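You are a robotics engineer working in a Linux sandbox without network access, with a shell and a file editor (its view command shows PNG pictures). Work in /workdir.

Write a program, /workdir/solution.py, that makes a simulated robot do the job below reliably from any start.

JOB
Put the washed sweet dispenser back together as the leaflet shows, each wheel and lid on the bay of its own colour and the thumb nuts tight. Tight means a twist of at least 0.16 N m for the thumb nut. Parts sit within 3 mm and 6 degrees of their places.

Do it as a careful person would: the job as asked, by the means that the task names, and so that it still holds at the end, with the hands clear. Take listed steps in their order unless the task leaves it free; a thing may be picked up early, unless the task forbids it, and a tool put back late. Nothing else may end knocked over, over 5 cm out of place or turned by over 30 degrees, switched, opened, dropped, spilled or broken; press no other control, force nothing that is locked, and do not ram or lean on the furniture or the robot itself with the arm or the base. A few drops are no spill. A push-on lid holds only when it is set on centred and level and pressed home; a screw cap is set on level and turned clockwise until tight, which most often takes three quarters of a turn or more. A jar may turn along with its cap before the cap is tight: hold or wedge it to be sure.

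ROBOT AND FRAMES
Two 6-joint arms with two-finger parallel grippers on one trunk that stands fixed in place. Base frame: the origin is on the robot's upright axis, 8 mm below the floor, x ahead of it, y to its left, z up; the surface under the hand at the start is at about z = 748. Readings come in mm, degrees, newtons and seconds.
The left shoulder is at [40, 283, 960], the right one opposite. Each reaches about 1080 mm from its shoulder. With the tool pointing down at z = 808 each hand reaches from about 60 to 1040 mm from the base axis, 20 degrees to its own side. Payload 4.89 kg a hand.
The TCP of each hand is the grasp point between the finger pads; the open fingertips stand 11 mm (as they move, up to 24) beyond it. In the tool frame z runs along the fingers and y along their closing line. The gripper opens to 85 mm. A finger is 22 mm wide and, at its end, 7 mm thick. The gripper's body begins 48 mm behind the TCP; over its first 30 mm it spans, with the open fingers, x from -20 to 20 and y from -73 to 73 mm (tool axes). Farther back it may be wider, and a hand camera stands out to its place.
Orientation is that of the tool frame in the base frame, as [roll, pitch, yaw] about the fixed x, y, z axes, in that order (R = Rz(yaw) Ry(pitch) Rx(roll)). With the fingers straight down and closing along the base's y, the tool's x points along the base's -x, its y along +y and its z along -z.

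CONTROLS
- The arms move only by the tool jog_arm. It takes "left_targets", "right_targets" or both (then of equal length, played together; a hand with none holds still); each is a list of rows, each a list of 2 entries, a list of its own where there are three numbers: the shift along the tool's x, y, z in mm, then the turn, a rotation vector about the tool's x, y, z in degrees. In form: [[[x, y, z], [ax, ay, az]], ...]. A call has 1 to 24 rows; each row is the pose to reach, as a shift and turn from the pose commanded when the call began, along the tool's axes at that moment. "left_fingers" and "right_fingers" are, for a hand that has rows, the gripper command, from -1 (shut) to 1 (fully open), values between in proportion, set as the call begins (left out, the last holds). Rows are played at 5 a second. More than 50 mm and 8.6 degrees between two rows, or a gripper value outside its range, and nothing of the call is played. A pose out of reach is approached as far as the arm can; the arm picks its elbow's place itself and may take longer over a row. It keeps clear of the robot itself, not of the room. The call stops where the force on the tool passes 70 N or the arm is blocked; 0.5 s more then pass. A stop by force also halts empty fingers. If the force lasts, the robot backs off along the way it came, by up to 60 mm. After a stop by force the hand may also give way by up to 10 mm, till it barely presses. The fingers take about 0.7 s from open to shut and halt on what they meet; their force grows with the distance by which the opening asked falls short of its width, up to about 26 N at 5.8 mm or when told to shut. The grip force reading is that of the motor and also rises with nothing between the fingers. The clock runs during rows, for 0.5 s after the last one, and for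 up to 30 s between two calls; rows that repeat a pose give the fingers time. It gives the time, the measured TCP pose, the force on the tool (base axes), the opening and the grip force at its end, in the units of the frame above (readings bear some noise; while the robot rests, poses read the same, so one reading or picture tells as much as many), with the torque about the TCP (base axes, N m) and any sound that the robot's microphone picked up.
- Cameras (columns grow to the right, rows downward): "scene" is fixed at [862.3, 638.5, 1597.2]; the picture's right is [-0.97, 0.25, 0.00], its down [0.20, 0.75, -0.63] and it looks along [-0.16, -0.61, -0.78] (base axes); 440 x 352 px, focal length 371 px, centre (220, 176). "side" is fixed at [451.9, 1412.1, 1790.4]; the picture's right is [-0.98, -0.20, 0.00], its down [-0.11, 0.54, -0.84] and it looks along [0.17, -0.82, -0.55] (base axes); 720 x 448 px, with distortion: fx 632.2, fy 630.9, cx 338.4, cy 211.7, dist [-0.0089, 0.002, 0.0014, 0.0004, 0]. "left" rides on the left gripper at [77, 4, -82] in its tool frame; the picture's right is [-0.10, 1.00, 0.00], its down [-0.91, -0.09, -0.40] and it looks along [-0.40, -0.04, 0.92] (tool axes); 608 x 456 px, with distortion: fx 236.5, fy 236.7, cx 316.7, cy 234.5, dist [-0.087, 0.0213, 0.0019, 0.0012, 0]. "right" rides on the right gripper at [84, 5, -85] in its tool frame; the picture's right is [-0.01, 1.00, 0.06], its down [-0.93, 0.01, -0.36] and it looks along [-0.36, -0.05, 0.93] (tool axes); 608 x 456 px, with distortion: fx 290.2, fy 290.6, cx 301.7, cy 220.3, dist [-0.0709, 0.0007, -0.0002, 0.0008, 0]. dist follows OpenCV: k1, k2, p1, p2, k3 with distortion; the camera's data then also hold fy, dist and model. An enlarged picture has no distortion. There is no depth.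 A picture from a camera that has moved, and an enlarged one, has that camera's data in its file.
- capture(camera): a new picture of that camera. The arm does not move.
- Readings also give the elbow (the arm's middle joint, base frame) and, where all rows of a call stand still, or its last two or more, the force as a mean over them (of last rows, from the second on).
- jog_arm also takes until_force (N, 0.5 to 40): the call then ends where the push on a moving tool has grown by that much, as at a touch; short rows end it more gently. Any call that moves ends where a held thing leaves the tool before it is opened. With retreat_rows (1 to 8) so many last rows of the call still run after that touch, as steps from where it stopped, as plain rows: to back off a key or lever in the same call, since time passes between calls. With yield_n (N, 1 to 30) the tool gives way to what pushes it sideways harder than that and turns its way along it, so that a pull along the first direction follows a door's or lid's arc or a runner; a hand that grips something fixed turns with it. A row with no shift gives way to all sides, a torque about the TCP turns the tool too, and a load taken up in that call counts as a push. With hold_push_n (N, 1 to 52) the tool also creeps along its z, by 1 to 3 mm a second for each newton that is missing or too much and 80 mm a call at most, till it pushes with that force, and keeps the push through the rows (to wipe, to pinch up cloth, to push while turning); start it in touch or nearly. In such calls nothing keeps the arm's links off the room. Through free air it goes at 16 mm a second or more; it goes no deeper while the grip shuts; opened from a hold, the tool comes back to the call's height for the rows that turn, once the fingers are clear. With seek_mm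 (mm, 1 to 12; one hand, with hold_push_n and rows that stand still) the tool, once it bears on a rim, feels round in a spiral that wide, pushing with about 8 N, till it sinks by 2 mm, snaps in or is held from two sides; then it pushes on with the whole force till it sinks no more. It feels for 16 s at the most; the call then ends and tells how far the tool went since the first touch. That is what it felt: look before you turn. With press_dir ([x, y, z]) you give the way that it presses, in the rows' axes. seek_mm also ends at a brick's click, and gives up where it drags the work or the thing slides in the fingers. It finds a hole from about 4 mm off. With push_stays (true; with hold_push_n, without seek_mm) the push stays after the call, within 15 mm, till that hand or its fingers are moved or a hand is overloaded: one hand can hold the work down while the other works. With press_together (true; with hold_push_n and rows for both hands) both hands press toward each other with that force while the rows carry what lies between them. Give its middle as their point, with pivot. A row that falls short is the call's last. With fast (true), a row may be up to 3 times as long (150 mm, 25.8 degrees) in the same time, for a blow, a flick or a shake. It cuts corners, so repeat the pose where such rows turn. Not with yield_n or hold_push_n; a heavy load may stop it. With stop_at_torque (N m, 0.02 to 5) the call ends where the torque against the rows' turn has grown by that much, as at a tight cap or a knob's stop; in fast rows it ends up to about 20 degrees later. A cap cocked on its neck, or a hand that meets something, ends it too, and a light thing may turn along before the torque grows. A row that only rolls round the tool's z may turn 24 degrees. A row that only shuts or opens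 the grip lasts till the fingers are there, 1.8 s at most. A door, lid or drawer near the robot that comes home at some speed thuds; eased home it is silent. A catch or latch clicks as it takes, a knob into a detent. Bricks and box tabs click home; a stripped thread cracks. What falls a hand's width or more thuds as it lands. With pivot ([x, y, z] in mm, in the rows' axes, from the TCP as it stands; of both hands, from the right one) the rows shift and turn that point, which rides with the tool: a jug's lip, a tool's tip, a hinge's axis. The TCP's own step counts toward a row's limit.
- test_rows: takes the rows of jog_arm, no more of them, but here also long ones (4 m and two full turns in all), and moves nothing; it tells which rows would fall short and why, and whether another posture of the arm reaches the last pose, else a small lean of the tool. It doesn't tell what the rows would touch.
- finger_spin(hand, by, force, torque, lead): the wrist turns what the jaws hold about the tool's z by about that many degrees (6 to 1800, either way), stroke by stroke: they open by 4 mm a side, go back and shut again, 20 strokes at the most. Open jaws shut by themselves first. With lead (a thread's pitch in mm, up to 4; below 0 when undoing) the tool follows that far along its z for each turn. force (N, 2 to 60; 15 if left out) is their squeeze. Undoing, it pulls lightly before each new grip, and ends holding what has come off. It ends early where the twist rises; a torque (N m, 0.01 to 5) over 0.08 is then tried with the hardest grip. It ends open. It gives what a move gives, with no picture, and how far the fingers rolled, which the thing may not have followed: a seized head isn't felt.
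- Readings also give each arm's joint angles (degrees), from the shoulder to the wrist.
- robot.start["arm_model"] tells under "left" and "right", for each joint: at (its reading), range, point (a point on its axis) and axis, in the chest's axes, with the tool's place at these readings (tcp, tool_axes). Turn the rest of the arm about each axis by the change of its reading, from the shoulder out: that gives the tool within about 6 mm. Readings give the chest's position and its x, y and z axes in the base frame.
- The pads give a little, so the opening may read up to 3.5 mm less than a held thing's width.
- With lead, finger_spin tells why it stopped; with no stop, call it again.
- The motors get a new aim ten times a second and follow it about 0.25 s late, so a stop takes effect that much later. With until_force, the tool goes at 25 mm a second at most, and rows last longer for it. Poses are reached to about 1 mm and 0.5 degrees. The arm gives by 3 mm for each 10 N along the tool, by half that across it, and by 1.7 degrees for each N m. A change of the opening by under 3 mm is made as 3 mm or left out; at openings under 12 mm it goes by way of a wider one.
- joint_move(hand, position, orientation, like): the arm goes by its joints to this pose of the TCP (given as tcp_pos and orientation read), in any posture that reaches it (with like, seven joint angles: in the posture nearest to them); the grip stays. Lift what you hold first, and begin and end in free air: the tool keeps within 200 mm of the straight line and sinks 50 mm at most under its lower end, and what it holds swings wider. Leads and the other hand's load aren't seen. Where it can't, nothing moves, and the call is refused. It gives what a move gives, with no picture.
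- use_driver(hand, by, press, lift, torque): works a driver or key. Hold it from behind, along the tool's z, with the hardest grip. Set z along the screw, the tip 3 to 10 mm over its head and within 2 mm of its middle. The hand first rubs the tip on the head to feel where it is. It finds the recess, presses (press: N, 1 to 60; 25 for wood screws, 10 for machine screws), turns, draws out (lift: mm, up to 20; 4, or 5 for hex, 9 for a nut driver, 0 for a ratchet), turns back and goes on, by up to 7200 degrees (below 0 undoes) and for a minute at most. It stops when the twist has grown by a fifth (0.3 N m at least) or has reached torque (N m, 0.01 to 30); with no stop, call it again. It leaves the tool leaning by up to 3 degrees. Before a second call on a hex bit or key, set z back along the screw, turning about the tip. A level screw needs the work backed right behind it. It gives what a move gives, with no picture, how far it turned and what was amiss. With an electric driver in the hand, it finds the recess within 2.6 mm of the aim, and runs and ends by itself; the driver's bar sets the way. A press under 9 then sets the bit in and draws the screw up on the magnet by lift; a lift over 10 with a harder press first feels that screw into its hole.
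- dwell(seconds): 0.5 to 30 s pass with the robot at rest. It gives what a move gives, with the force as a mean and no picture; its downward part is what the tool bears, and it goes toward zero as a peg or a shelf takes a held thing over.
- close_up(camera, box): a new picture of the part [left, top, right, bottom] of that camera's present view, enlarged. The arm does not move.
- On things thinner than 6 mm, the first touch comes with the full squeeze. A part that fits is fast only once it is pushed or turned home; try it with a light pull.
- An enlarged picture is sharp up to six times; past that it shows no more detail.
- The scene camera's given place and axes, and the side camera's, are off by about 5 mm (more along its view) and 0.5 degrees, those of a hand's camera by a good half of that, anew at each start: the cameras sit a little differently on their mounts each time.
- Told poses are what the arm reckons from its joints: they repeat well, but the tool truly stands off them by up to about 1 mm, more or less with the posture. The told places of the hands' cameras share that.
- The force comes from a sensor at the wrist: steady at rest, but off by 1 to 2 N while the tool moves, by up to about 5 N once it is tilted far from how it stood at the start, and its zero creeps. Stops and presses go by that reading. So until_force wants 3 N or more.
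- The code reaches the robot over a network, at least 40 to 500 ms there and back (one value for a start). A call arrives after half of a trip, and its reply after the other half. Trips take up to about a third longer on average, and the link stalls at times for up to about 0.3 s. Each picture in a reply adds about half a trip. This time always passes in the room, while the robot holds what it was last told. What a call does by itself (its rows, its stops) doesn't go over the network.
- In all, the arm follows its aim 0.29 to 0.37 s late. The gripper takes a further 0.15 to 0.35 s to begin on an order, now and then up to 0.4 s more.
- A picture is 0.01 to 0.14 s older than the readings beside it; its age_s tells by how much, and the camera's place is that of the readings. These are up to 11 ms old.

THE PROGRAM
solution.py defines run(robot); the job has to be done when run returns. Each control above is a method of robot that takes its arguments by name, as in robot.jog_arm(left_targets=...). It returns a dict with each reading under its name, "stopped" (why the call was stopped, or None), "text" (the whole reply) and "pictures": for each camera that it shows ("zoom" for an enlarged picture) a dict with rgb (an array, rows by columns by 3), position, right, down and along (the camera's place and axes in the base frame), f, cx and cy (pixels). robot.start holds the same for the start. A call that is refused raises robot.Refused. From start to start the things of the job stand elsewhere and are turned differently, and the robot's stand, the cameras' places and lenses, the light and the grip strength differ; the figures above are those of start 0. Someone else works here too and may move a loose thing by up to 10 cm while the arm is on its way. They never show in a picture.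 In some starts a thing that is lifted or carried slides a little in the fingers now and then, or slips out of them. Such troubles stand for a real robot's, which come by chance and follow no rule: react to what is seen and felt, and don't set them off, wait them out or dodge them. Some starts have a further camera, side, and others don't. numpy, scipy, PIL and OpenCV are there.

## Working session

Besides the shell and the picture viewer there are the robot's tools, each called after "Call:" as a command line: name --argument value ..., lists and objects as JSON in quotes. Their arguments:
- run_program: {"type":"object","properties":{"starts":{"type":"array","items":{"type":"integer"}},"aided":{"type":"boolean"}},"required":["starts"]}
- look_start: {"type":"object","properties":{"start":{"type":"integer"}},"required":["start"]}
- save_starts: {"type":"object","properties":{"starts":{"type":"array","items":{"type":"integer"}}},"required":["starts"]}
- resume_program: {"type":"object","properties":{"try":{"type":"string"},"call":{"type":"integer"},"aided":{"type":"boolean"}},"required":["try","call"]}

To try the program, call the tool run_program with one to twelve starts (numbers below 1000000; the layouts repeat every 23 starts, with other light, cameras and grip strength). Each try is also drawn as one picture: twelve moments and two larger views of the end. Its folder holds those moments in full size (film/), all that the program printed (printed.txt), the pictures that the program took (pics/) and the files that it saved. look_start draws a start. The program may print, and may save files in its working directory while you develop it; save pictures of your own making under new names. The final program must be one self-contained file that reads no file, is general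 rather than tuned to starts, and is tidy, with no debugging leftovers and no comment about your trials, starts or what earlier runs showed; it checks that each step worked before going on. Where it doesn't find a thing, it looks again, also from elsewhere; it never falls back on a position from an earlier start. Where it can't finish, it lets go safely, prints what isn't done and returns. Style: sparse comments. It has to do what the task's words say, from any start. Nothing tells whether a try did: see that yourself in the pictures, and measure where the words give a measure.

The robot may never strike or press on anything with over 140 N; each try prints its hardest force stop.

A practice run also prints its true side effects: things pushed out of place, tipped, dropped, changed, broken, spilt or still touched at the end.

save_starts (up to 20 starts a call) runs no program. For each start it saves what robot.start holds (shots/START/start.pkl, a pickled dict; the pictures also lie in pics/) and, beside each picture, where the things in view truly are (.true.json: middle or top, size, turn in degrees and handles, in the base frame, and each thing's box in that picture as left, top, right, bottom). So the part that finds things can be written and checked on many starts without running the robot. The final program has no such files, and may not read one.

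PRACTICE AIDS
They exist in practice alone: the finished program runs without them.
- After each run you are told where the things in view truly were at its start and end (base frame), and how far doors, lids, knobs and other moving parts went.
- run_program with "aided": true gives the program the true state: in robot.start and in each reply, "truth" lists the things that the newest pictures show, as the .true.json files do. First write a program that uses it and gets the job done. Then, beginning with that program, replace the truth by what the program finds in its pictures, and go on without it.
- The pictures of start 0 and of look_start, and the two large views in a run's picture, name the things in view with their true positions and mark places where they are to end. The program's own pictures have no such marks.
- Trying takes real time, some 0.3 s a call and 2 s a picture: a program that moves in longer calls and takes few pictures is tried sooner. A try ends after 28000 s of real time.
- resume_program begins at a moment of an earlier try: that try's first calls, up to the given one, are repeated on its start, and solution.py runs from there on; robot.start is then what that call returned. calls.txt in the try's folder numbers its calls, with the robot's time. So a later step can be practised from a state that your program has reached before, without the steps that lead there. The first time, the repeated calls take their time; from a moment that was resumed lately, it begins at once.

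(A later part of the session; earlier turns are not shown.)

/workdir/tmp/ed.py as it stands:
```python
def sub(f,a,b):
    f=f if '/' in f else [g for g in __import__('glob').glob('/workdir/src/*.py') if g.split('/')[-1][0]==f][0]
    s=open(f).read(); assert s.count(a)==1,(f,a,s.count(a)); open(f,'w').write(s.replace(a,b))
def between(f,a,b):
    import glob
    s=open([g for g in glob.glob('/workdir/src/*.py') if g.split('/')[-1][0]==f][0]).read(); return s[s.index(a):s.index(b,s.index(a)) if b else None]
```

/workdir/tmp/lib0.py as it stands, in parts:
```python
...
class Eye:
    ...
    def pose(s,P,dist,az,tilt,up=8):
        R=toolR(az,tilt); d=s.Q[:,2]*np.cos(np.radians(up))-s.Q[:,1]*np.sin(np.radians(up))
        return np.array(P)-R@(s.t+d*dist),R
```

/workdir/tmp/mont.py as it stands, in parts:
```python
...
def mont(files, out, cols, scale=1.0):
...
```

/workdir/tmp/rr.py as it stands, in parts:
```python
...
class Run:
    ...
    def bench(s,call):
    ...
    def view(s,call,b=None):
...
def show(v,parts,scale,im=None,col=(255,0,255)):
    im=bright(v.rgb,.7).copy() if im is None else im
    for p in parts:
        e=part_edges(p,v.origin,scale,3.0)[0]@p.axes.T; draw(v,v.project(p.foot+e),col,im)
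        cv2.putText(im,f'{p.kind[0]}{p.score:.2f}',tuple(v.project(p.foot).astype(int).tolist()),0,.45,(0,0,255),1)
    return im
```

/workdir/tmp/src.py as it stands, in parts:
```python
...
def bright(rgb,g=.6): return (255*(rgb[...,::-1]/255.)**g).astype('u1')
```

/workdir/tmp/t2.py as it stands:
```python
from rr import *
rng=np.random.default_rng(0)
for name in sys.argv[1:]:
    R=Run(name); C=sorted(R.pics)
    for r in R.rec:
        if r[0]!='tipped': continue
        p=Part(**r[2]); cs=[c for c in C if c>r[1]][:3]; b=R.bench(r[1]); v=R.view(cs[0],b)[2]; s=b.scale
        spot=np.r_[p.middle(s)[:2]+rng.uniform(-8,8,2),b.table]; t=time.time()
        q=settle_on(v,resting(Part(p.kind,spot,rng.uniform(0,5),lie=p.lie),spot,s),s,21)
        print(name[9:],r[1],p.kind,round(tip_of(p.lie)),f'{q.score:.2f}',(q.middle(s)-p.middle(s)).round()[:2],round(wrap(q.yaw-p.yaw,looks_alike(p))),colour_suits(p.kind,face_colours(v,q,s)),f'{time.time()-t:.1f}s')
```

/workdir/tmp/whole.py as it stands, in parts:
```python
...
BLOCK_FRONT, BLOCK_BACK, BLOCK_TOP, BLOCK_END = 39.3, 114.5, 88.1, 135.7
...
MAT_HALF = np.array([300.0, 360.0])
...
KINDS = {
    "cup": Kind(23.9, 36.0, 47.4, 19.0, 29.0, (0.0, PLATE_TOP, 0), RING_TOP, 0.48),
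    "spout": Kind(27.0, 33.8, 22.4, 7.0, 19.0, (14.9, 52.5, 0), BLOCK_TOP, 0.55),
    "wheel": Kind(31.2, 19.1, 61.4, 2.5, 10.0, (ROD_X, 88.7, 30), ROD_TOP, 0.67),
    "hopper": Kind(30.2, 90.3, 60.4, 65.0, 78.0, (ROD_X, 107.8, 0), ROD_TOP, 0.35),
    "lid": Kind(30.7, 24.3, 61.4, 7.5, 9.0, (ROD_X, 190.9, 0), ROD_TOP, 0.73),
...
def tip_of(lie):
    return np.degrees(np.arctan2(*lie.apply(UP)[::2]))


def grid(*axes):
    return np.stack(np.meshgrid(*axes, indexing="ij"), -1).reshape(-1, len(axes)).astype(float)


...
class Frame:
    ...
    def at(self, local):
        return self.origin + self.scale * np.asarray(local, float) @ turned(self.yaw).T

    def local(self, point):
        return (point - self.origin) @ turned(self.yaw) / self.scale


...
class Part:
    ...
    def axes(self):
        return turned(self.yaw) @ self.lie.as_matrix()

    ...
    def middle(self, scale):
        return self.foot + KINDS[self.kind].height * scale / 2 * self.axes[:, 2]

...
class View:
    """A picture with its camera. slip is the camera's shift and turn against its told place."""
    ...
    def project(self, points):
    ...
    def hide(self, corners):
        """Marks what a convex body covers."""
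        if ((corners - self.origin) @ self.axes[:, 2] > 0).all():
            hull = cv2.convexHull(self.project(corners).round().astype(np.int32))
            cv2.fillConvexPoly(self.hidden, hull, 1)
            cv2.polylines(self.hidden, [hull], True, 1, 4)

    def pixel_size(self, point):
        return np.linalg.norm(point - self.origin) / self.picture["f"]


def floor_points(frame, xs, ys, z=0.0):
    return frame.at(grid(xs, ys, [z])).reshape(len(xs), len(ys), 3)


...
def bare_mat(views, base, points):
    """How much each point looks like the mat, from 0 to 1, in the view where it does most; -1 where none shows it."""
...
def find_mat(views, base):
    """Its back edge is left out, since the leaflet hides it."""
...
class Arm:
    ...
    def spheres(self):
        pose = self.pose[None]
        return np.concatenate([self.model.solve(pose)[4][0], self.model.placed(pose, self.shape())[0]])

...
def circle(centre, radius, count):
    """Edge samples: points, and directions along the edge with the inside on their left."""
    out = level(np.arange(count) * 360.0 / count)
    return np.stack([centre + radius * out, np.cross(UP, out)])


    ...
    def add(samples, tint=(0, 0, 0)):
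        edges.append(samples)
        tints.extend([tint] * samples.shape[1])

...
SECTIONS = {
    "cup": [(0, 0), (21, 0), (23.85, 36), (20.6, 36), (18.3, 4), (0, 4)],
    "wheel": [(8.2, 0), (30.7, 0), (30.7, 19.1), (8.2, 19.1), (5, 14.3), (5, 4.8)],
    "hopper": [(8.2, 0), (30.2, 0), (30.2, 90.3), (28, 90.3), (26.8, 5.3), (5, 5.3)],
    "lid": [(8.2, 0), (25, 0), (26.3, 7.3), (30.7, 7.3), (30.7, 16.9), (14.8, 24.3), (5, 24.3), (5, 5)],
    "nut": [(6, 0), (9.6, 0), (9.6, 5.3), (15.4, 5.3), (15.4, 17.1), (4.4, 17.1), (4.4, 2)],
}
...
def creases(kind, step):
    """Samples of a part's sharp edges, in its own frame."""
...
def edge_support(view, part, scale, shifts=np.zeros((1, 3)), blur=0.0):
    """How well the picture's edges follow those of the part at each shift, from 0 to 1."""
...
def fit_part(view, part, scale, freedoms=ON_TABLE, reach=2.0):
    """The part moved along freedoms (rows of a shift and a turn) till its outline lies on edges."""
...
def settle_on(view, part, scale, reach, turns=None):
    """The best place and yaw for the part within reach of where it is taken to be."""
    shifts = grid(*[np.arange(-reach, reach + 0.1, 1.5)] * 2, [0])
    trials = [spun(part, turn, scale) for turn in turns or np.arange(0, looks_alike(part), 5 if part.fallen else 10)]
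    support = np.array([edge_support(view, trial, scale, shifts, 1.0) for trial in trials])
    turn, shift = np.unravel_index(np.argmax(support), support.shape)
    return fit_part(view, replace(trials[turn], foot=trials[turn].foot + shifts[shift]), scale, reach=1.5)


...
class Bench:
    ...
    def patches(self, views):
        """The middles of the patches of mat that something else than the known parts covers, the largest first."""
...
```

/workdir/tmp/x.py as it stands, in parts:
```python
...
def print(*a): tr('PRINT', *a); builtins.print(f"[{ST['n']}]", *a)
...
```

```bash
cd /workdir/tmp && cat > t5.py <<'E'
from rr import *
for name,calls in (('021_start3',[1206]),('021_start10',[873,880])):
    R=Run(name)
    for c in calls:
        b,a,v=R.view(c); o=[x for x in b.arms if x is not a][0]
        A,B=a.spheres(),o.spheres()
        d=np.linalg.norm(A[:,None,:3]-B[:,:3],axis=-1)-A[:,None,3]-B[:,3]
        i,j=np.unravel_index(np.argmin(d),d.shape)
        print(name,c,a.pose,o.pose,d.min(),i,j,A[i],B[j]); print(np.round(d[:35].min(1)))
E
python3 t5.py; cd ..; grep -h "out of reach" runs/02[01]_*/trace.txt | grep -v "other arm" | cut -c1-260 | head; grep -c "other arm" runs/02[01]_*/trace.txt; grep -m3 "other arm" runs/021_start3/trace.txt | cut -c1-200
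```

```text
021_start3 1206 [ 457.8  -420.1   885.6   177.81  -37.8 ] [ 746.4  -778.7   899.5   140.28  -24.7 ] -34.559529879538744 29 0 [ 269.08 -329.52 1042.9    46.  ] [ 203.43 -355.66 1062.9    62.  ]
[527. 481. 436. 391. 348. 305. 265. 264. 278. 299. 323. 295. 267. 241. 215. 190. 167. 146. 127. 112. 100.  92.  87.  87. 106.  78.  51.  23.  -6. -35. -34. -33. -32. -23. -13.]
021_start10 873 [ 406.4 -248.3  868.3   -0.7   51.7] [ 390.7 -379.  1171.5  180.     0.2] 57.7810671295791 52 0 [ 200.8  -245.79 1030.68   42.  ] [  47.62 -272.34 1075.43   62.  ]
[428. 389. 352. 316. 281. 249. 219. 218. 258. 300. 330. 315. 299. 284. 268. 253. 238. 224. 214. 206. 202. 201. 203. 209. 223. 196. 169. 142. 116.  91.  96.  84.  75.  72.  73.]
021_start10 880 [ 405.9 -248.8  867.7   -0.7   51.6] [ 390.7 -379.  1171.5  180.     0.2] 57.561344940638634 52 0 [ 200.59 -246.29 1030.44   42.  ] [  47.62 -272.34 1075.43   62.  ]
[428. 389. 352. 315. 281. 249. 219. 218. 258. 300. 330. 314. 298. 283. 267. 253. 237. 224. 214. 206. 202. 201. 203. 208. 223. 196. 168. 142. 116.  91.  96.  83.  75.  72.  73.]
[2556 6759s]    jog_arm l [293.1 -25.5 792.2] F [1.2 0.5 1.2] w 47.2 left hand out of reach, approached as far as the arm can: row 3 (row 3: the arm would meet the robot's body; short by 4.0 mm and 0.0 degrees)
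runs/020_start0/trace.txt:0
runs/020_start1/trace.txt:0
runs/020_start13/trace.txt:0
runs/020_start14/trace.txt:0
runs/020_start3/trace.txt:0
runs/020_start4/trace.txt:0
runs/020_start5/trace.txt:0
runs/020_start7/trace.txt:0
runs/021_start10/trace.txt:519
runs/021_start2/trace.txt:0
runs/021_start3/trace.txt:1554
[1098 3018s]    jog_arm l [ 457.4 -420.1  885.9] F [ 3.   1.7 -2.9] w 30.8 left hand out of reach, approached as far as the arm can: row 2 (row 2: the arm would meet the other arm; short by 14.0 mm an
[1100 3020s]    jog_arm l [ 457.7 -420.   885.8] F [ 2.7  1.4 -3.2] w 30.8 left hand out of reach, approached as far as the arm can: row 1 (row 1: the arm would meet the other arm; short by 9.0 mm and
[1101 3021s]    jog_arm l [ 457.7 -420.   885.8] F [ 2.6  1.  -2.9] w 30.8 left hand out of reach, approached as far as the arm can: row 1 (row 1: the arm would meet the other arm; short by 9.0 mm and
```

```bash
cd /workdir && awk -F'[][ ]' '$2>=2545 && $2<=2570' runs/021_start2/trace.txt | cut -c1-250 | head -50; awk -F'[][ ]' '($2>=2228 && $2<=2238) || ($2>=2290 && $2<=2298)' runs/021_start2/trace.txt | cut -c1-250
```

```text
[2547 6735s]    jog_arm r [385.2 -13.8 769.5] F [ 4.4  0.3 -1.3] w 29.6 stopped in row 11 (right hand): the force on the tool changed by as much as was asked; the commanded pose now lies on the row's line, as far along as the tool got
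[2547 6735s]   down nut [-0.9  0.2  1.3]
[2548 6737s]    jog_arm r [385.2 -13.8 769.5] F [ 3.9  0.1 -2.2] w 40.0 
[2549 6739s] MOVE nut None [315.9 -17.1 756.2] -> None left grip [ 26.8   0.   12.2   0.  -42. ] cost 5
[2551 6752s]    jog_arm l [306.   23.1 892.8] F [1.5 0.5 1.2] w 47.2 
[2552 6754s]    jog_arm l [291.7 -26.3 832.3] F [1.4 0.9 1.7] w 47.2 
[2554 6756s]    jog_arm l [289.9 -26.1 807.8] F [1.5 0.2 1.4] w 47.2 
[2555 6756s]   seen nut 0.62 [1.8 0.5 0. ] 
[2556 6759s]    jog_arm l [293.1 -25.5 792.2] F [1.2 0.5 1.2] w 47.2 left hand out of reach, approached as far as the arm can: row 3 (row 3: the arm would meet the robot's body; short by 4.0 mm and 0.0 degrees)
[2557 6760s]    jog_arm l [292.6 -25.9 792.6] F [1.1 0.2 4.3] w 0.0 
[2558 6762s]    jog_arm l [293.1 -26.  791.8] F [1.2 0.6 1.4] w 47.2 
[2559 6764s]    jog_arm l [293.2 -26.  791.9] F [1.5 0.5 1.3] w 0.0 
[2560 6766s]    jog_arm l [293.1 -26.  792. ] F [1.5 0.2 1.2] w 46.8 
[2561 6768s]    jog_arm l [293. -26. 792.] F [1.5 0.4 1. ] w 0.0 
[2562 6770s]    jog_arm l [293.  -26.  792.1] F [1.6 0.1 0.8] w 47.6 
[2562 6770s] PRINT Setback: the fingers did not close on the nut.
[2228 5940s]    jog_arm r [ 711.1 -119.5  961.9] F [ 0.8  0.4 -1.8] w 61.6 stopped in row 7 (right hand): the force on the tool changed by as much as was asked; the commanded pose now lies on the row's line, as far along as the tool got
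[2228 5940s]   down lid [-0.1 -0.2  0.1]
[2229 5941s]    jog_arm r [ 711.1 -119.3  961.9] F [ 0.8  0.  -2.6] w 71.6 
[2230 5943s] MOVE lid yellow [927.6   0.2 740.7] -> (1, [620.0, -133.0, 934.0]) left grip [ -2.2   1.3  29.2 150.  -18. ] cost 3
[2233 5957s]    jog_arm l [882.5  44.1 893. ] F [0.5 0.  0.5] w 78.4 
[2234 5959s]    jog_arm l [925.9   2.3 870.2] F [ 0.9 -0.5  0.5] w 78.4 
[2236 5964s]    jog_arm l [925.8   0.9 796.2] F [ 0.6 -0.2  0.9] w 78.4 
[2237 5964s]   seen lid 0.56 [ 1.3 -1.   0. ] err [ 0.9  0.2 -1. ] tilt 0 dyaw -10.9
[2237 5964s] PRINT Setback: the lid is not where it was.
[2291 6110s]   EXAM [311.5 -80.1 740.7] {'nut'} []
[2291 6110s] SURVEY 18 Frame(origin=array([605.8, -57.8, 740.7]), yaw=np.float64(280.2046220878483), scale=np.float64(1.0100587079486385)) leaflet 1.00 l0.93 n0.91 n0.65 n0.53
[2291 6110s] MOVE lid yellow [927.3  -0.4 740.7] -> (1, [620.0, -133.0, 934.0]) left grip [ -2.2   1.3  29.2 150.  -18. ] cost 3
[2293 6121s]    jog_arm l [883.7  44.1 893.9] F [ 0.6 -0.3  1.2] w 78.4 
[2294 6123s]    jog_arm l [925.4   1.8 870.4] F [ 0.2 -0.4  1.2] w 78.4 
[2296 6128s]    jog_arm l [925.2   1.6 796.3] F [ 0.7 -0.9  1.4] w 78.4 
[2297 6128s]   seen lid 0.55 [ 2.  -0.3  0. ] err [ 1.3  0.3 -1. ] tilt 0 dyaw -11.0
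[2297 6128s] PRINT Setback: the lid is not where it was.
```

View /workdir/start0/pics/000_side.png

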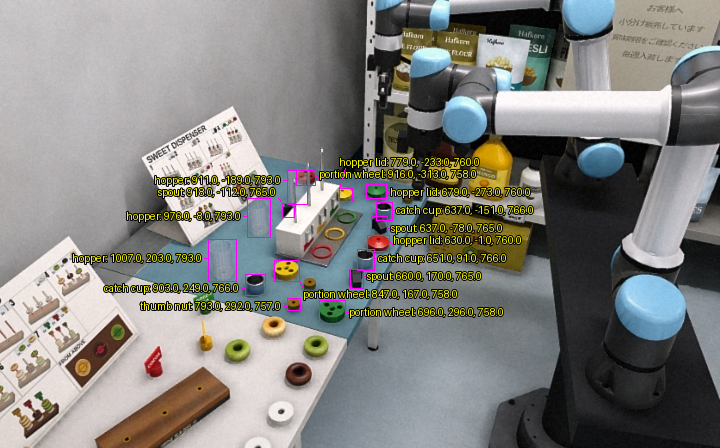

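```bash
cd /workdir/tmp && cat > t5.py <<'E'
from rr import *
st=pickle.load(open('/workdir/shots/0/start.pkl','rb')); v=View(st['pictures']['side']); p=v.picture
for uv in ((541,156),(548,290),(559,446),(662,172),(719,290)):
    d=v.axes@np.r_[(uv[0]-p['cx'])/p['f'],(uv[1]-p['cy'])/p['fy'],1]
    print(uv,v.origin+d*(797.5-v.origin[2])/d[2])
R=Run('021_start2'); ims=[]
b,a,v=R.view(2555); print(a.pose); a.pose=np.r_[293.1,-25.5,792.2,a.pose[3:]]; S=a.spheres(); print(S[np.argsort(S[:,0]-S[:,3]+np.maximum(S[:,2]-800,0)+1000*(abs(S[:,1])>200))[:5]])
for c in (2237,2297):
    b,a,v=R.view(c); lid=[p for p in b.parts if p.kind=='lid' and p.colour=='yellow'][0]
    q=settle_on(v,lid,b.scale,6.); ims+=[bright(v.rgb,1),show(v,[q],b.scale)]
mont(ims,'/workdir/a.png',2,1)
E
python3 t5.py
```

```text
(541, 156) [ 171.62 -544.15  797.5 ]
(548, 290) [195.59 160.33 797.5 ]
(559, 446) [205.87 611.52 797.5 ]
(662, 172) [-198.42 -511.08  797.5 ]
(719, 290) [-208.39   76.36  797.5 ]
[289.9  -26.1  807.8  199.93 -41.9 ]
[[170.82 -61.21 806.73  19.  ]
 [173.88 -69.67 806.73  19.  ]
 [176.95 -78.13 806.73  19.  ]
 [177.3  -67.5  832.15  10.  ]
 [181.47 -65.98 842.18  10.  ]]
```

View /workdir/a.png

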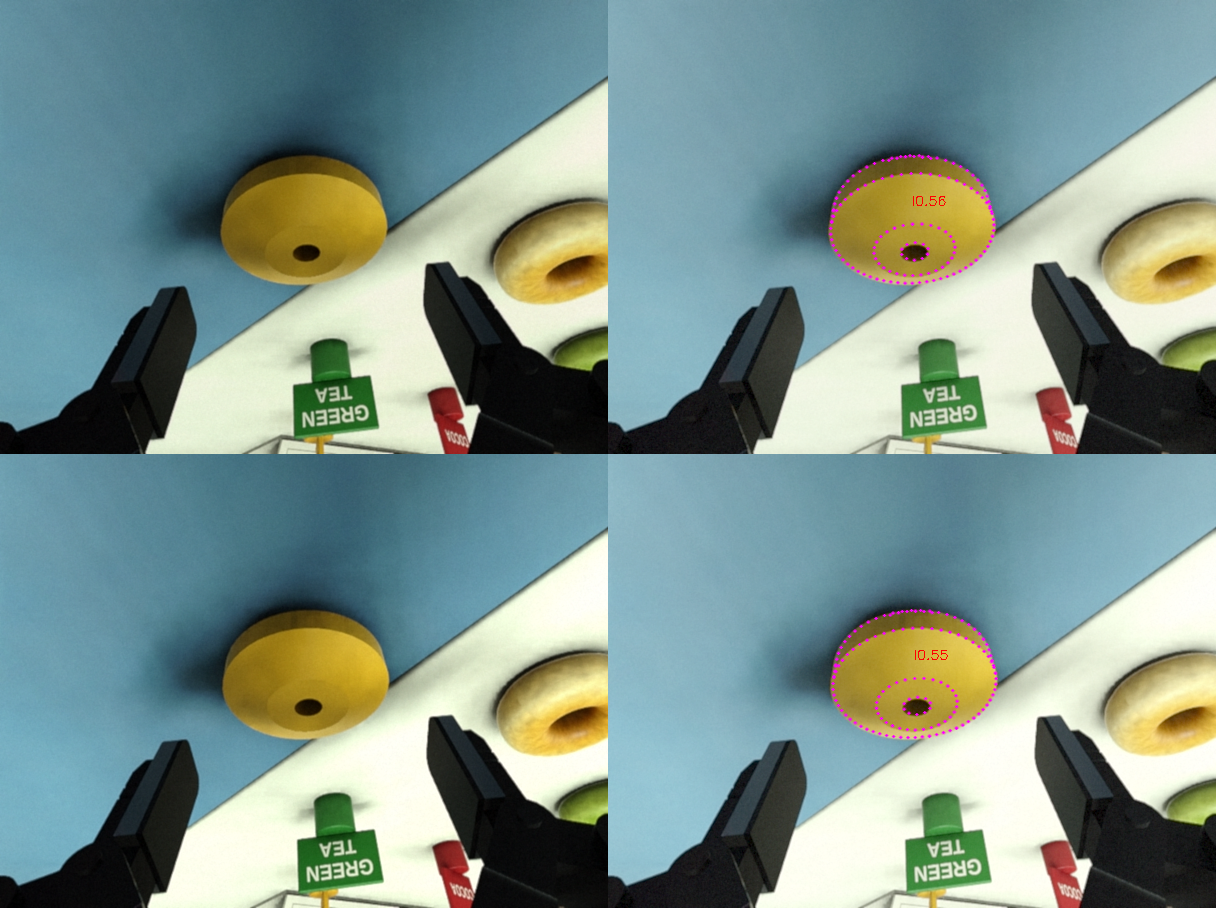

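```bash
cd /workdir && grep -H "PRINT" runs/020_*/trace.txt runs/014_*/trace.txt | cut -c1-170 | awk '{k=$1; sub(/:.*/,"",k); c[k]++; if (c[k]<=5) print}'; ls runs/020_start0; cat runs/020_start0/result.txt 2>/dev/null | head -40
```

```text
runs/020_start0/trace.txt:[52 139s] PRINT Setback: the cup is not where it was.
runs/020_start0/trace.txt:[692 1867s] PRINT The dispenser is assembled.
runs/020_start1/trace.txt:[314 776s] PRINT Setback: the right arm was stopped: stopped in row 6 (right hand): the held thing left the tool; the commanded pose is now the 
runs/020_start1/trace.txt:[421 1010s] PRINT Setback: a hopper was not found.
runs/020_start1/trace.txt:[496 1156s] PRINT Setback: a hopper was not found.
runs/020_start1/trace.txt:[572 1316s] PRINT Setback: a hopper was not found.
runs/020_start1/trace.txt:[648 1477s] PRINT Setback: a hopper was not found.
runs/020_start13/trace.txt:[383 1432s] PRINT The dispenser is assembled.
runs/020_start14/trace.txt:[53 143s] PRINT Setback: the cup is not where it was.
runs/020_start14/trace.txt:[518 1615s] PRINT The dispenser is assembled.
runs/020_start3/trace.txt:[119 301s] PRINT Setback: the spout is not where it was.
runs/020_start3/trace.txt:[418 1543s] PRINT The dispenser is assembled.
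runs/020_start4/trace.txt:[232 638s] PRINT Setback: a part has left the fingers.
runs/020_start4/trace.txt:[326 889s] PRINT Setback: a hopper was not found.
runs/020_start4/trace.txt:[400 1069s] PRINT Setback: a hopper was not found.
runs/020_start4/trace.txt:[472 1249s] PRINT Setback: a hopper was not found.
runs/020_start4/trace.txt:[544 1427s] PRINT Setback: a hopper was not found.
runs/020_start5/trace.txt:[52 140s] PRINT Setback: the cup is not where it was.
runs/020_start5/trace.txt:[269 656s] PRINT Setback: a part has left the fingers.
runs/020_start5/trace.txt:[411 1024s] PRINT Setback: a part has left the fingers.
runs/020_start5/trace.txt:[471 1156s] PRINT Setback: a part has left the fingers.
runs/020_start5/trace.txt:[604 1686s] PRINT Setback: a nut was not found.
runs/020_start7/trace.txt:[69 199s] PRINT Setback: the cup is not where it was.
runs/020_start7/trace.txt:[397 1512s] PRINT The dispenser is assembled.
runs/014_start10/trace.txt:[188 443s] PRINT Looking again: the wheel is not where it was.
runs/014_start10/trace.txt:[418 1477s] PRINT The dispenser is assembled.
runs/014_start11/trace.txt:[423 1653s] PRINT The dispenser is assembled.
runs/014_start13/trace.txt:[231 665s] PRINT Looking again: no grip takes a hopper to its place.
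runs/014_start13/trace.txt:[251 711s] PRINT Looking again: no grip takes a hopper to its place.
runs/014_start13/trace.txt:[268 750s] PRINT Looking again: no grip takes a hopper to its place.
runs/014_start13/trace.txt:[285 789s] PRINT Looking again: no grip takes a hopper to its place.
runs/014_start13/trace.txt:[302 828s] PRINT Looking again: no grip takes a hopper to its place.
runs/014_start2/trace.txt:[270 637s] PRINT Looking again: the hopper is not in the fingers.
runs/014_start2/trace.txt:[427 1372s] PRINT Looking again: the nut did not get tight.
runs/014_start2/trace.txt:[428 1378s] PRINT Stopped: the nut is not in the fingers.
runs/014_start2/trace.txt:[429 1380s] PRINT  handling of the above exception, another exception occurred:
runs/014_start3/trace.txt:[102 260s] PRINT Looking again: a spout has been moved.
runs/014_start3/trace.txt:[122 314s] PRINT Looking again: a spout has been moved.
runs/014_start3/trace.txt:[158 400s] PRINT Looking again: a spout has been moved.
runs/014_start3/trace.txt:[177 453s] PRINT Looking again: a spout has been moved.
runs/014_start3/trace.txt:[196 505s] PRINT Looking again: a spout has been moved.
runs/014_start7/trace.txt:[69 196s] PRINT Looking again: the cup is not where it was.
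runs/014_start7/trace.txt:[136 373s] PRINT Looking again: a spout has been moved.
runs/014_start7/trace.txt:[155 430s] PRINT Looking again: a spout has been moved.
runs/014_start7/trace.txt:[211 574s] PRINT Looking again: no free way for the arm.
runs/014_start7/trace.txt:[211 574s] PRINT Stopped: no free way for the arm.
calls.txt
film
film.png
pics
printed.txt
rec.pkl
solution.py
trace.txt
```

```bash
cd /workdir/tmp && cat > t5.py <<'E'
from rr import *
ims=[]; done=set()
for name in ('021_start2','021_start10','021_start3'):
    R=Run(name); C=sorted(R.pics)
    for r in R.rec:
        if r[0]!='tipped': continue
        p=Part(**r[2]); key=(p.kind,abs(round(tip_of(p.lie))))
        if key in done or key not in (('lid',180),('cup',180),('nut',90),('hopper',90),('lid',90)): continue
        done.add(key); cs=[c for c in C if c>r[1]][:3]; b=R.bench(r[1]); s=b.scale
        V=[R.view(c,b)[2] for c in cs]; q=settle_on(V[0],p,s,12,[-10,-5,0,5,10])
        for v in V[:3]:
            f=fit_part(v,q,s); u=v.project(f.middle(s)).astype(int); h=int((KINDS[p.kind].height*.4+KINDS[p.kind].radius+6)/v.pixel_size(f.foot))
            cr=lambda im: cv2.resize(cv2.getRectSubPix(im,(2*h,2*h),tuple(map(float,u))),(250,250))
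            ims+=[cr(bright(v.rgb,.8)),cr(show(v,[f],s))]
mont(ims,'/workdir/a.png',6,1)
E
python3 t5.py
```

```text
(no output)
```

View /workdir/a.png

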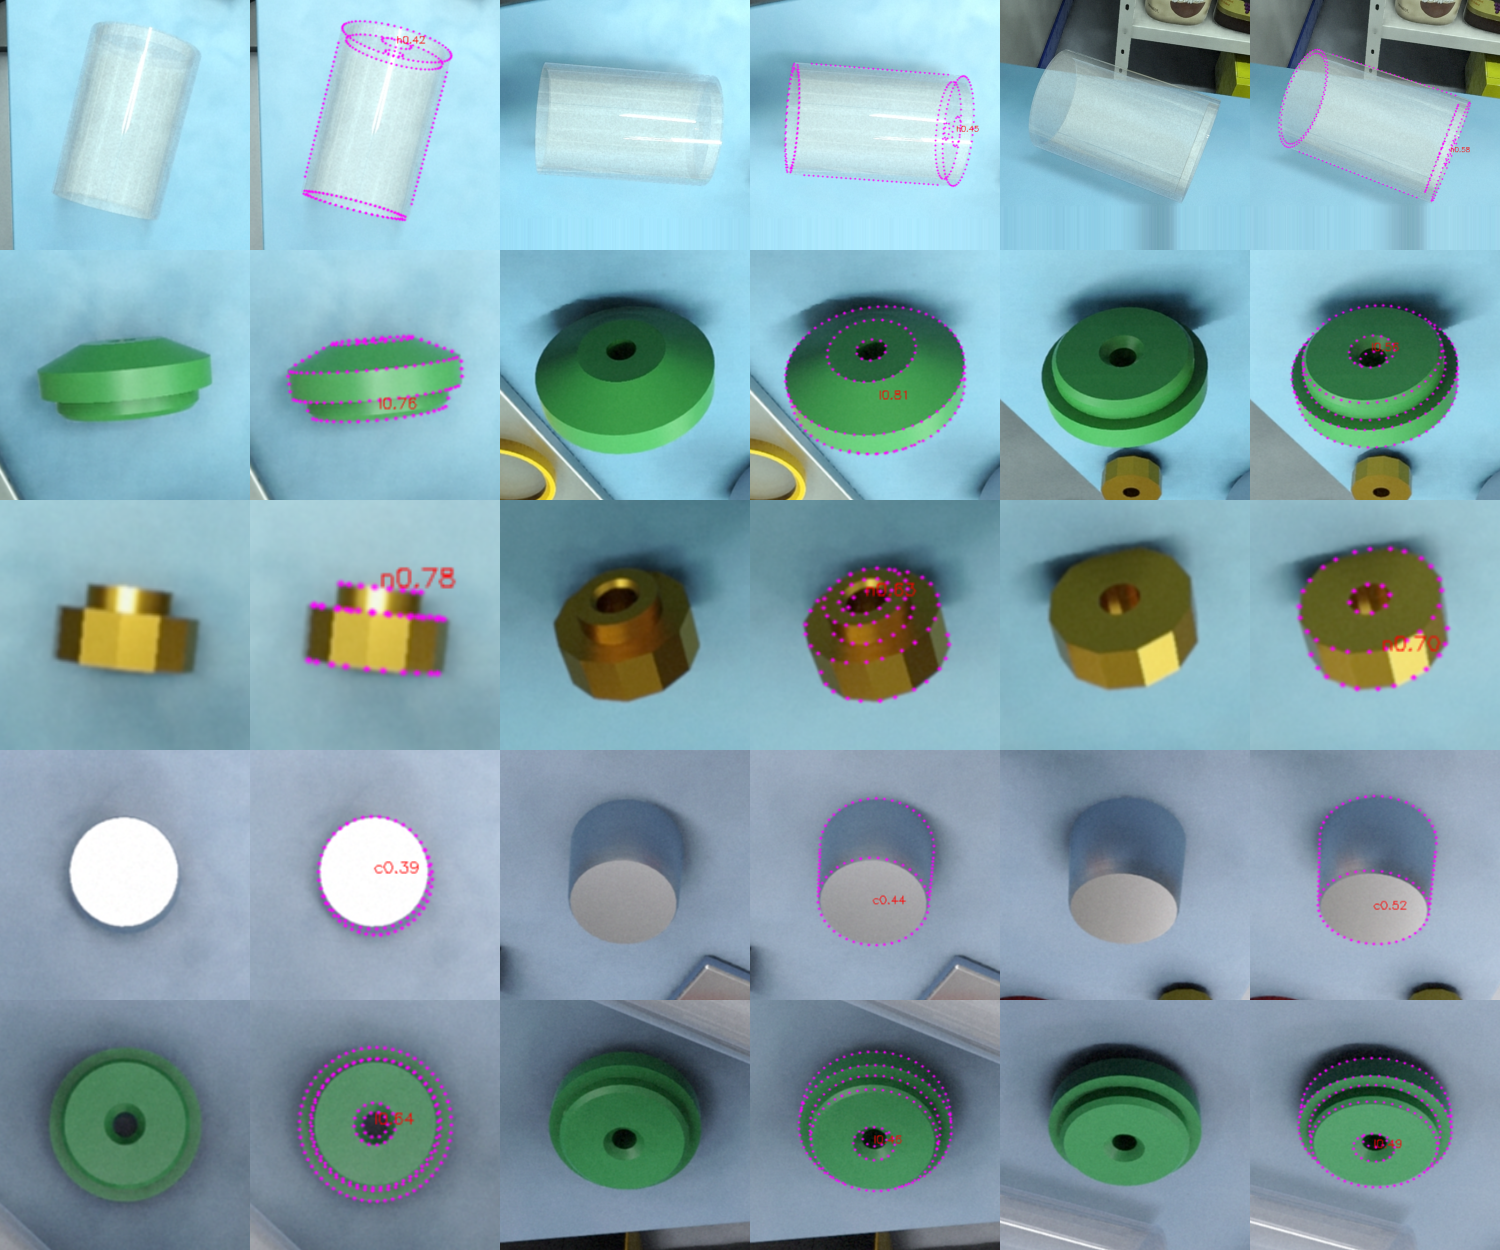

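```bash
cd /workdir/tmp && cat > t5.py <<'E'
from rr import *
import whole
D={}
for name in ('021_start2','021_start10','021_start3'):
    R=Run(name); C=sorted(R.pics)
    for r in R.rec:
        if r[0]!='tipped': continue
        p=Part(**r[2])
        if p.kind not in('lid','cup','nut'): continue
        cs=[c for c in C if c>r[1]][:3]; b=R.bench(r[1]); s=b.scale
        V=[R.view(c,b)[2] for c in cs]; q=settle_on(V[0],p,s,12,[-10,-5,0,5,10])
        D.setdefault(p.kind,[]).extend((v,fit_part(v,q,s),s) for v in V)
def score(k,sec,fit=False):
    SECTIONS[k]=sec; creases.cache_clear()
    if fit: D[k]=[(v,fit_part(v,q,s),s) for v,q,s in D[k]]
    return np.array([edge_support(v,q,s)[0] for v,q,s in D[k]])
for k,f,x in (('lid',lambda x:[(x[0],0),(x[1],0),(x[2],x[3]),(x[2],7.3),(30.7,7.3),(30.7,16.9),(14.8,24.3),(5,24.3),(5,x[4])],[8.2,23.5,26.3,3,4]),
              ('cup',lambda x:[(0,0),(x[0],0),(23.85,36),(20.6,36),(18.3,4),(0,4)],[21.]),
              ('nut',lambda x:[(x[0],0),(x[1],0),(x[1],5.3),(15.4,5.3),(15.4,17.1),(4.4,17.1),(4.4,x[2])],[6,9.6,2])):
    print(k,'before',score(k,SECTIONS[k]))
    for it in range(2):
        score(k,f(x),True)
        for i in range(len(x)):
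            c=np.arange(-1.6,1.61,.2)+x[i]; x[i]=float(c[np.argmax([score(k,f(x[:i]+[v]+x[i+1:])).mean() for v in c])])
    print(np.round(x,1),score(k,f(x),True))
E
python3 t5.py
```

```text
lid before [0.76 0.81 0.56 0.61 0.65 0.53 0.64 0.46 0.49 0.88 0.88 0.56]
[ 8.2 23.7 25.7  2.   3.2] [0.73 0.8  0.81 0.62 0.63 0.73 0.78 0.63 0.74 0.8  0.89 0.85]
cup before [0.58 0.74 0.59 0.62 0.75 0.65 0.74 0.66 0.57 0.39 0.44 0.52 0.76 0.71 0.61 0.65 0.69 0.57 0.26 0.52 0.38 0.71 0.63 0.6 ]
[20.4] [0.59 0.78 0.72 0.63 0.73 0.68 0.73 0.72 0.7  0.77 0.67 0.7  0.72 0.75 0.79 0.65 0.73 0.72 0.7  0.65 0.61 0.7  0.69 0.72]
nut before [0.78 0.63 0.7  0.66 0.7  0.68 0.66 0.67 0.59 0.6  0.68 0.73 0.6  0.71 0.67]
[5.8 9.6 1.2] [0.76 0.68 0.71 0.66 0.7  0.72 0.66 0.67 0.61 0.62 0.71 0.76 0.6  0.71 0.69]
```

```bash
cd /workdir/tmp && cat > e1.py <<'E'
from ed import *
sub('f','(21, 0), (23.85','(20.4, 0), (23.85')
sub('f','(8.2, 0), (25, 0), (26.3, 7.3), (30.7, 7.3), (30.7, 16.9), (14.8, 24.3), (5, 24.3), (5, 5)]','(8.2, 0), (23.7, 0), (25.7, 2), (25.7, 7.3), (30.7, 7.3), (30.7, 16.9), (14.8, 24.3), (5, 24.3), (5, 3.2)]')
sub('f','[(6, 0), (9.6, 0), (9.6, 5.3), (15.4, 5.3), (15.4, 17.1), (4.4, 17.1), (4.4, 2)]','[(5.8, 0), (9.6, 0), (9.6, 5.3), (15.4, 5.3), (15.4, 17.1), (4.4, 17.1), (4.4, 1.3)]')
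sub('f','''    turn, shift = np.unravel_index(np.argmax(support), support.shape)
    return fit_part(view, replace(trials[turn], foot=trials[turn].foot + shifts[shift]), scale, reach=1.5)
''','''    starts = [replace(trials[turn], foot=trials[turn].foot + shifts[np.argmax(support[turn])])
              for turn in np.argsort(-support.max(1))[:10 if part.fallen else 1]]
    return max((fit_part(view, start, scale, reach=1.5) for start in starts), key=lambda found: found.score)
''')
E
python3 e1.py && python3 t2.py 021_start2 021_start3 021_start10
```

```text
2 68 hopper 90 0.41 [ 2. -1.] 0 [ True] 1.3s
2 92 hopper 180 0.36 [-0. -1.] 0 [ True] 0.1s
2 120 hopper 90 0.36 [-2. -0.] 0 [ True] 1.3s
2 146 cup 86 0.59 [ 3. -5.] 0 [ True] 0.7s
2 301 cup 86 0.63 [-3.  3.] 1 [ True] 0.7s
2 327 spout 90 0.76 [ 0. -1.] 0 [ True] 0.7s
2 628 wheel 90 0.85 [-1.  2.] -180 [ True] 0.7s
2 656 lid 90 0.73 [-3. -9.] 0 [ True] 0.9s
2 828 nut 90 0.76 [ 0. -0.] 0 [ True] 0.5s
2 1004 nut 90 0.66 [-0. -1.] 0 [False] 0.6s
3 69 hopper 90 0.42 [ 6. -6.] -1 [ True] 1.2s
3 93 hopper 180 0.46 [ 1. -0.] 0 [ True] 0.1s
3 119 hopper 90 0.42 [-5.  5.] 0 [ True] 1.3s
3 144 cup 86 0.66 [-4. -0.] 1 [ True] 0.7s
3 168 cup 180 0.70 [-2. -1.] 0 [ True] 0.1s
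3 193 cup 86 0.70 [ 1. -1.] 0 [ True] 0.7s
3 220 spout 90 0.84 [-0.  1.] 1 [ True] 0.6s
3 654 wheel 90 0.72 [3. 2.] 0 [ True] 0.7s
3 680 lid 90 0.80 [-2.  4.] 1 [ True] 0.9s
3 896 nut 90 0.61 [1. 1.] 0 [False] 0.6s
10 66 hopper 90 0.39 [4. 1.] -1 [ True] 1.2s
10 92 hopper 180 0.43 [ 1. -0.] 0 [ True] 0.1s
10 118 hopper 90 0.46 [-4. -5.] 0 [ True] 1.2s
10 141 cup 86 0.73 [-2.  4.] 0 [ True] 0.7s
10 221 cup 180 0.78 [1. 0.] 0 [ True] 0.1s
10 249 cup 86 0.75 [0. 1.] 0 [ True] 0.8s
10 276 spout 90 0.68 [0. 1.] 0 [ True] 0.6s
10 710 wheel 90 0.74 [-2. -1.] 0 [ True] 0.8s
10 780 lid 90 0.62 [ 1. -0.] 0 [ True] 0.9s
10 804 lid 180 0.78 [0. 0.] 0 [ True] 0.1s
10 831 nut 90 0.67 [ 2. -4.] 0 [False] 0.5s
10 855 nut 180 0.63 [0. 2.] 7 [ True] 0.3s
```

```bash
cd /workdir/tmp && grep -h "ALL TIPPED\|SURVEY\|PRINT" ../runs/021_start2/trace.txt | cut -c1-60 | head -30; cat > t6.py <<'E'
from rr import *
ims=[]
for name,c0 in (('020_start1',314),('020_start4',232),('020_start5',471),('021_start2',1012)):
    R=Run(name); C=[c for c in sorted(R.pics) if c>c0][:8]; sv=[r for r in R.rec if r[0]=='survey' and r[1]>c0][0]
    b=R.bench(sv[1]); b.parts=[p for p in b.parts if not p.fallen]; V=[R.view(c,b)[2] for c in C]
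    if name<'021': b.mat=find_mat(V,b.base)
    for v in V:
        v.hide(b.base.at(grid([-34, BLOCK_BACK], [-BLOCK_END, BLOCK_END], [0]))); v.hide(b.base.at(grid([BLOCK_FRONT, BLOCK_BACK], [-BLOCK_END, BLOCK_END], [BLOCK_TOP])))
    pts=floor_points(b.mat,*(np.arange(12-h,h-11,3.) for h in MAT_HALF),10.)
    m=bare_mat(V,b.base,pts); im=cv2.cvtColor(cv2.resize(np.uint8(m.clip(0)*255),None,fx=3,fy=3,interpolation=0),8); im[cv2.resize(np.uint8(m<0),None,fx=3,fy=3,interpolation=0)>0]=(255,0,0)
    for i,p in enumerate(b.patches(V)):
        x,y,_=b.mat.local(p); cv2.putText(im,str(i),(int(y+348),int(x+288)),0,.8,(0,0,255),2)
    for p in b.parts:
        x,y,_=b.mat.local(p.foot); cv2.circle(im,(int(y+348),int(x+288)),6,(0,255,0),1)
    ims.append(im)
mont(ims,'/workdir/a.png',2,1)
E
python3 t6.py
```

```text
[49 110s] SURVEY 18 Frame(origin=array([605.8, -57.8, 740.7]
[161 410s] PRINT tip cup there is no room to set a part down
[283 732s] SURVEY 18 Frame(origin=array([605.8, -57.8, 740.7
[345 883s] PRINT tip spout there is no room to set a part do
[486 1300s] SURVEY 18 Frame(origin=array([605.8, -57.8, 740.
[486 1300s] PRINT tip spout there is no room for the arm
[610 1676s] SURVEY 18 Frame(origin=array([605.8, -57.8, 740.
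[610 1676s] PRINT cannot tip spout -89.99999999999999
[674 1846s] PRINT tip lid there is no room to set a part dow
[809 2259s] SURVEY 18 Frame(origin=array([605.8, -57.8, 740.
[845 2351s] PRINT tip nut there is no room to set a part dow
[983 2761s] SURVEY 18 Frame(origin=array([605.8, -57.8, 740.
[1011 2834s] ALL TIPPED
[1011 2834s] PRINT Setback: tipped.
[1196 3356s] SURVEY 18 Frame(origin=array([605.8, -57.8, 740
[1306 3613s] PRINT Setback: the spout is not where it was.
[1493 4108s] SURVEY 18 Frame(origin=array([605.8, -57.8, 740
[1595 4344s] PRINT Setback: there is no room to set a part d
[1789 4838s] SURVEY 16 Frame(origin=array([605.8, -57.8, 740
[1800 4864s] PRINT Setback: there is no room to set a part d
[1986 5344s] SURVEY 18 Frame(origin=array([605.8, -57.8, 740
[2237 5964s] PRINT Setback: the lid is not where it was.
[2291 6110s] SURVEY 18 Frame(origin=array([605.8, -57.8, 740
[2297 6128s] PRINT Setback: the lid is not where it was.
[2345 6246s] SURVEY 18 Frame(origin=array([605.8, -57.8, 740
[2377 6323s] PRINT Setback: there is no room to set a part d
[2531 6699s] SURVEY 18 Frame(origin=array([605.8, -57.8, 740
[2562 6770s] PRINT Setback: the fingers did not close on the
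[2600 6860s] SURVEY 18 Frame(origin=array([605.8, -57.8, 740
[2692 7572s] PRINT The dispenser is assembled.
```

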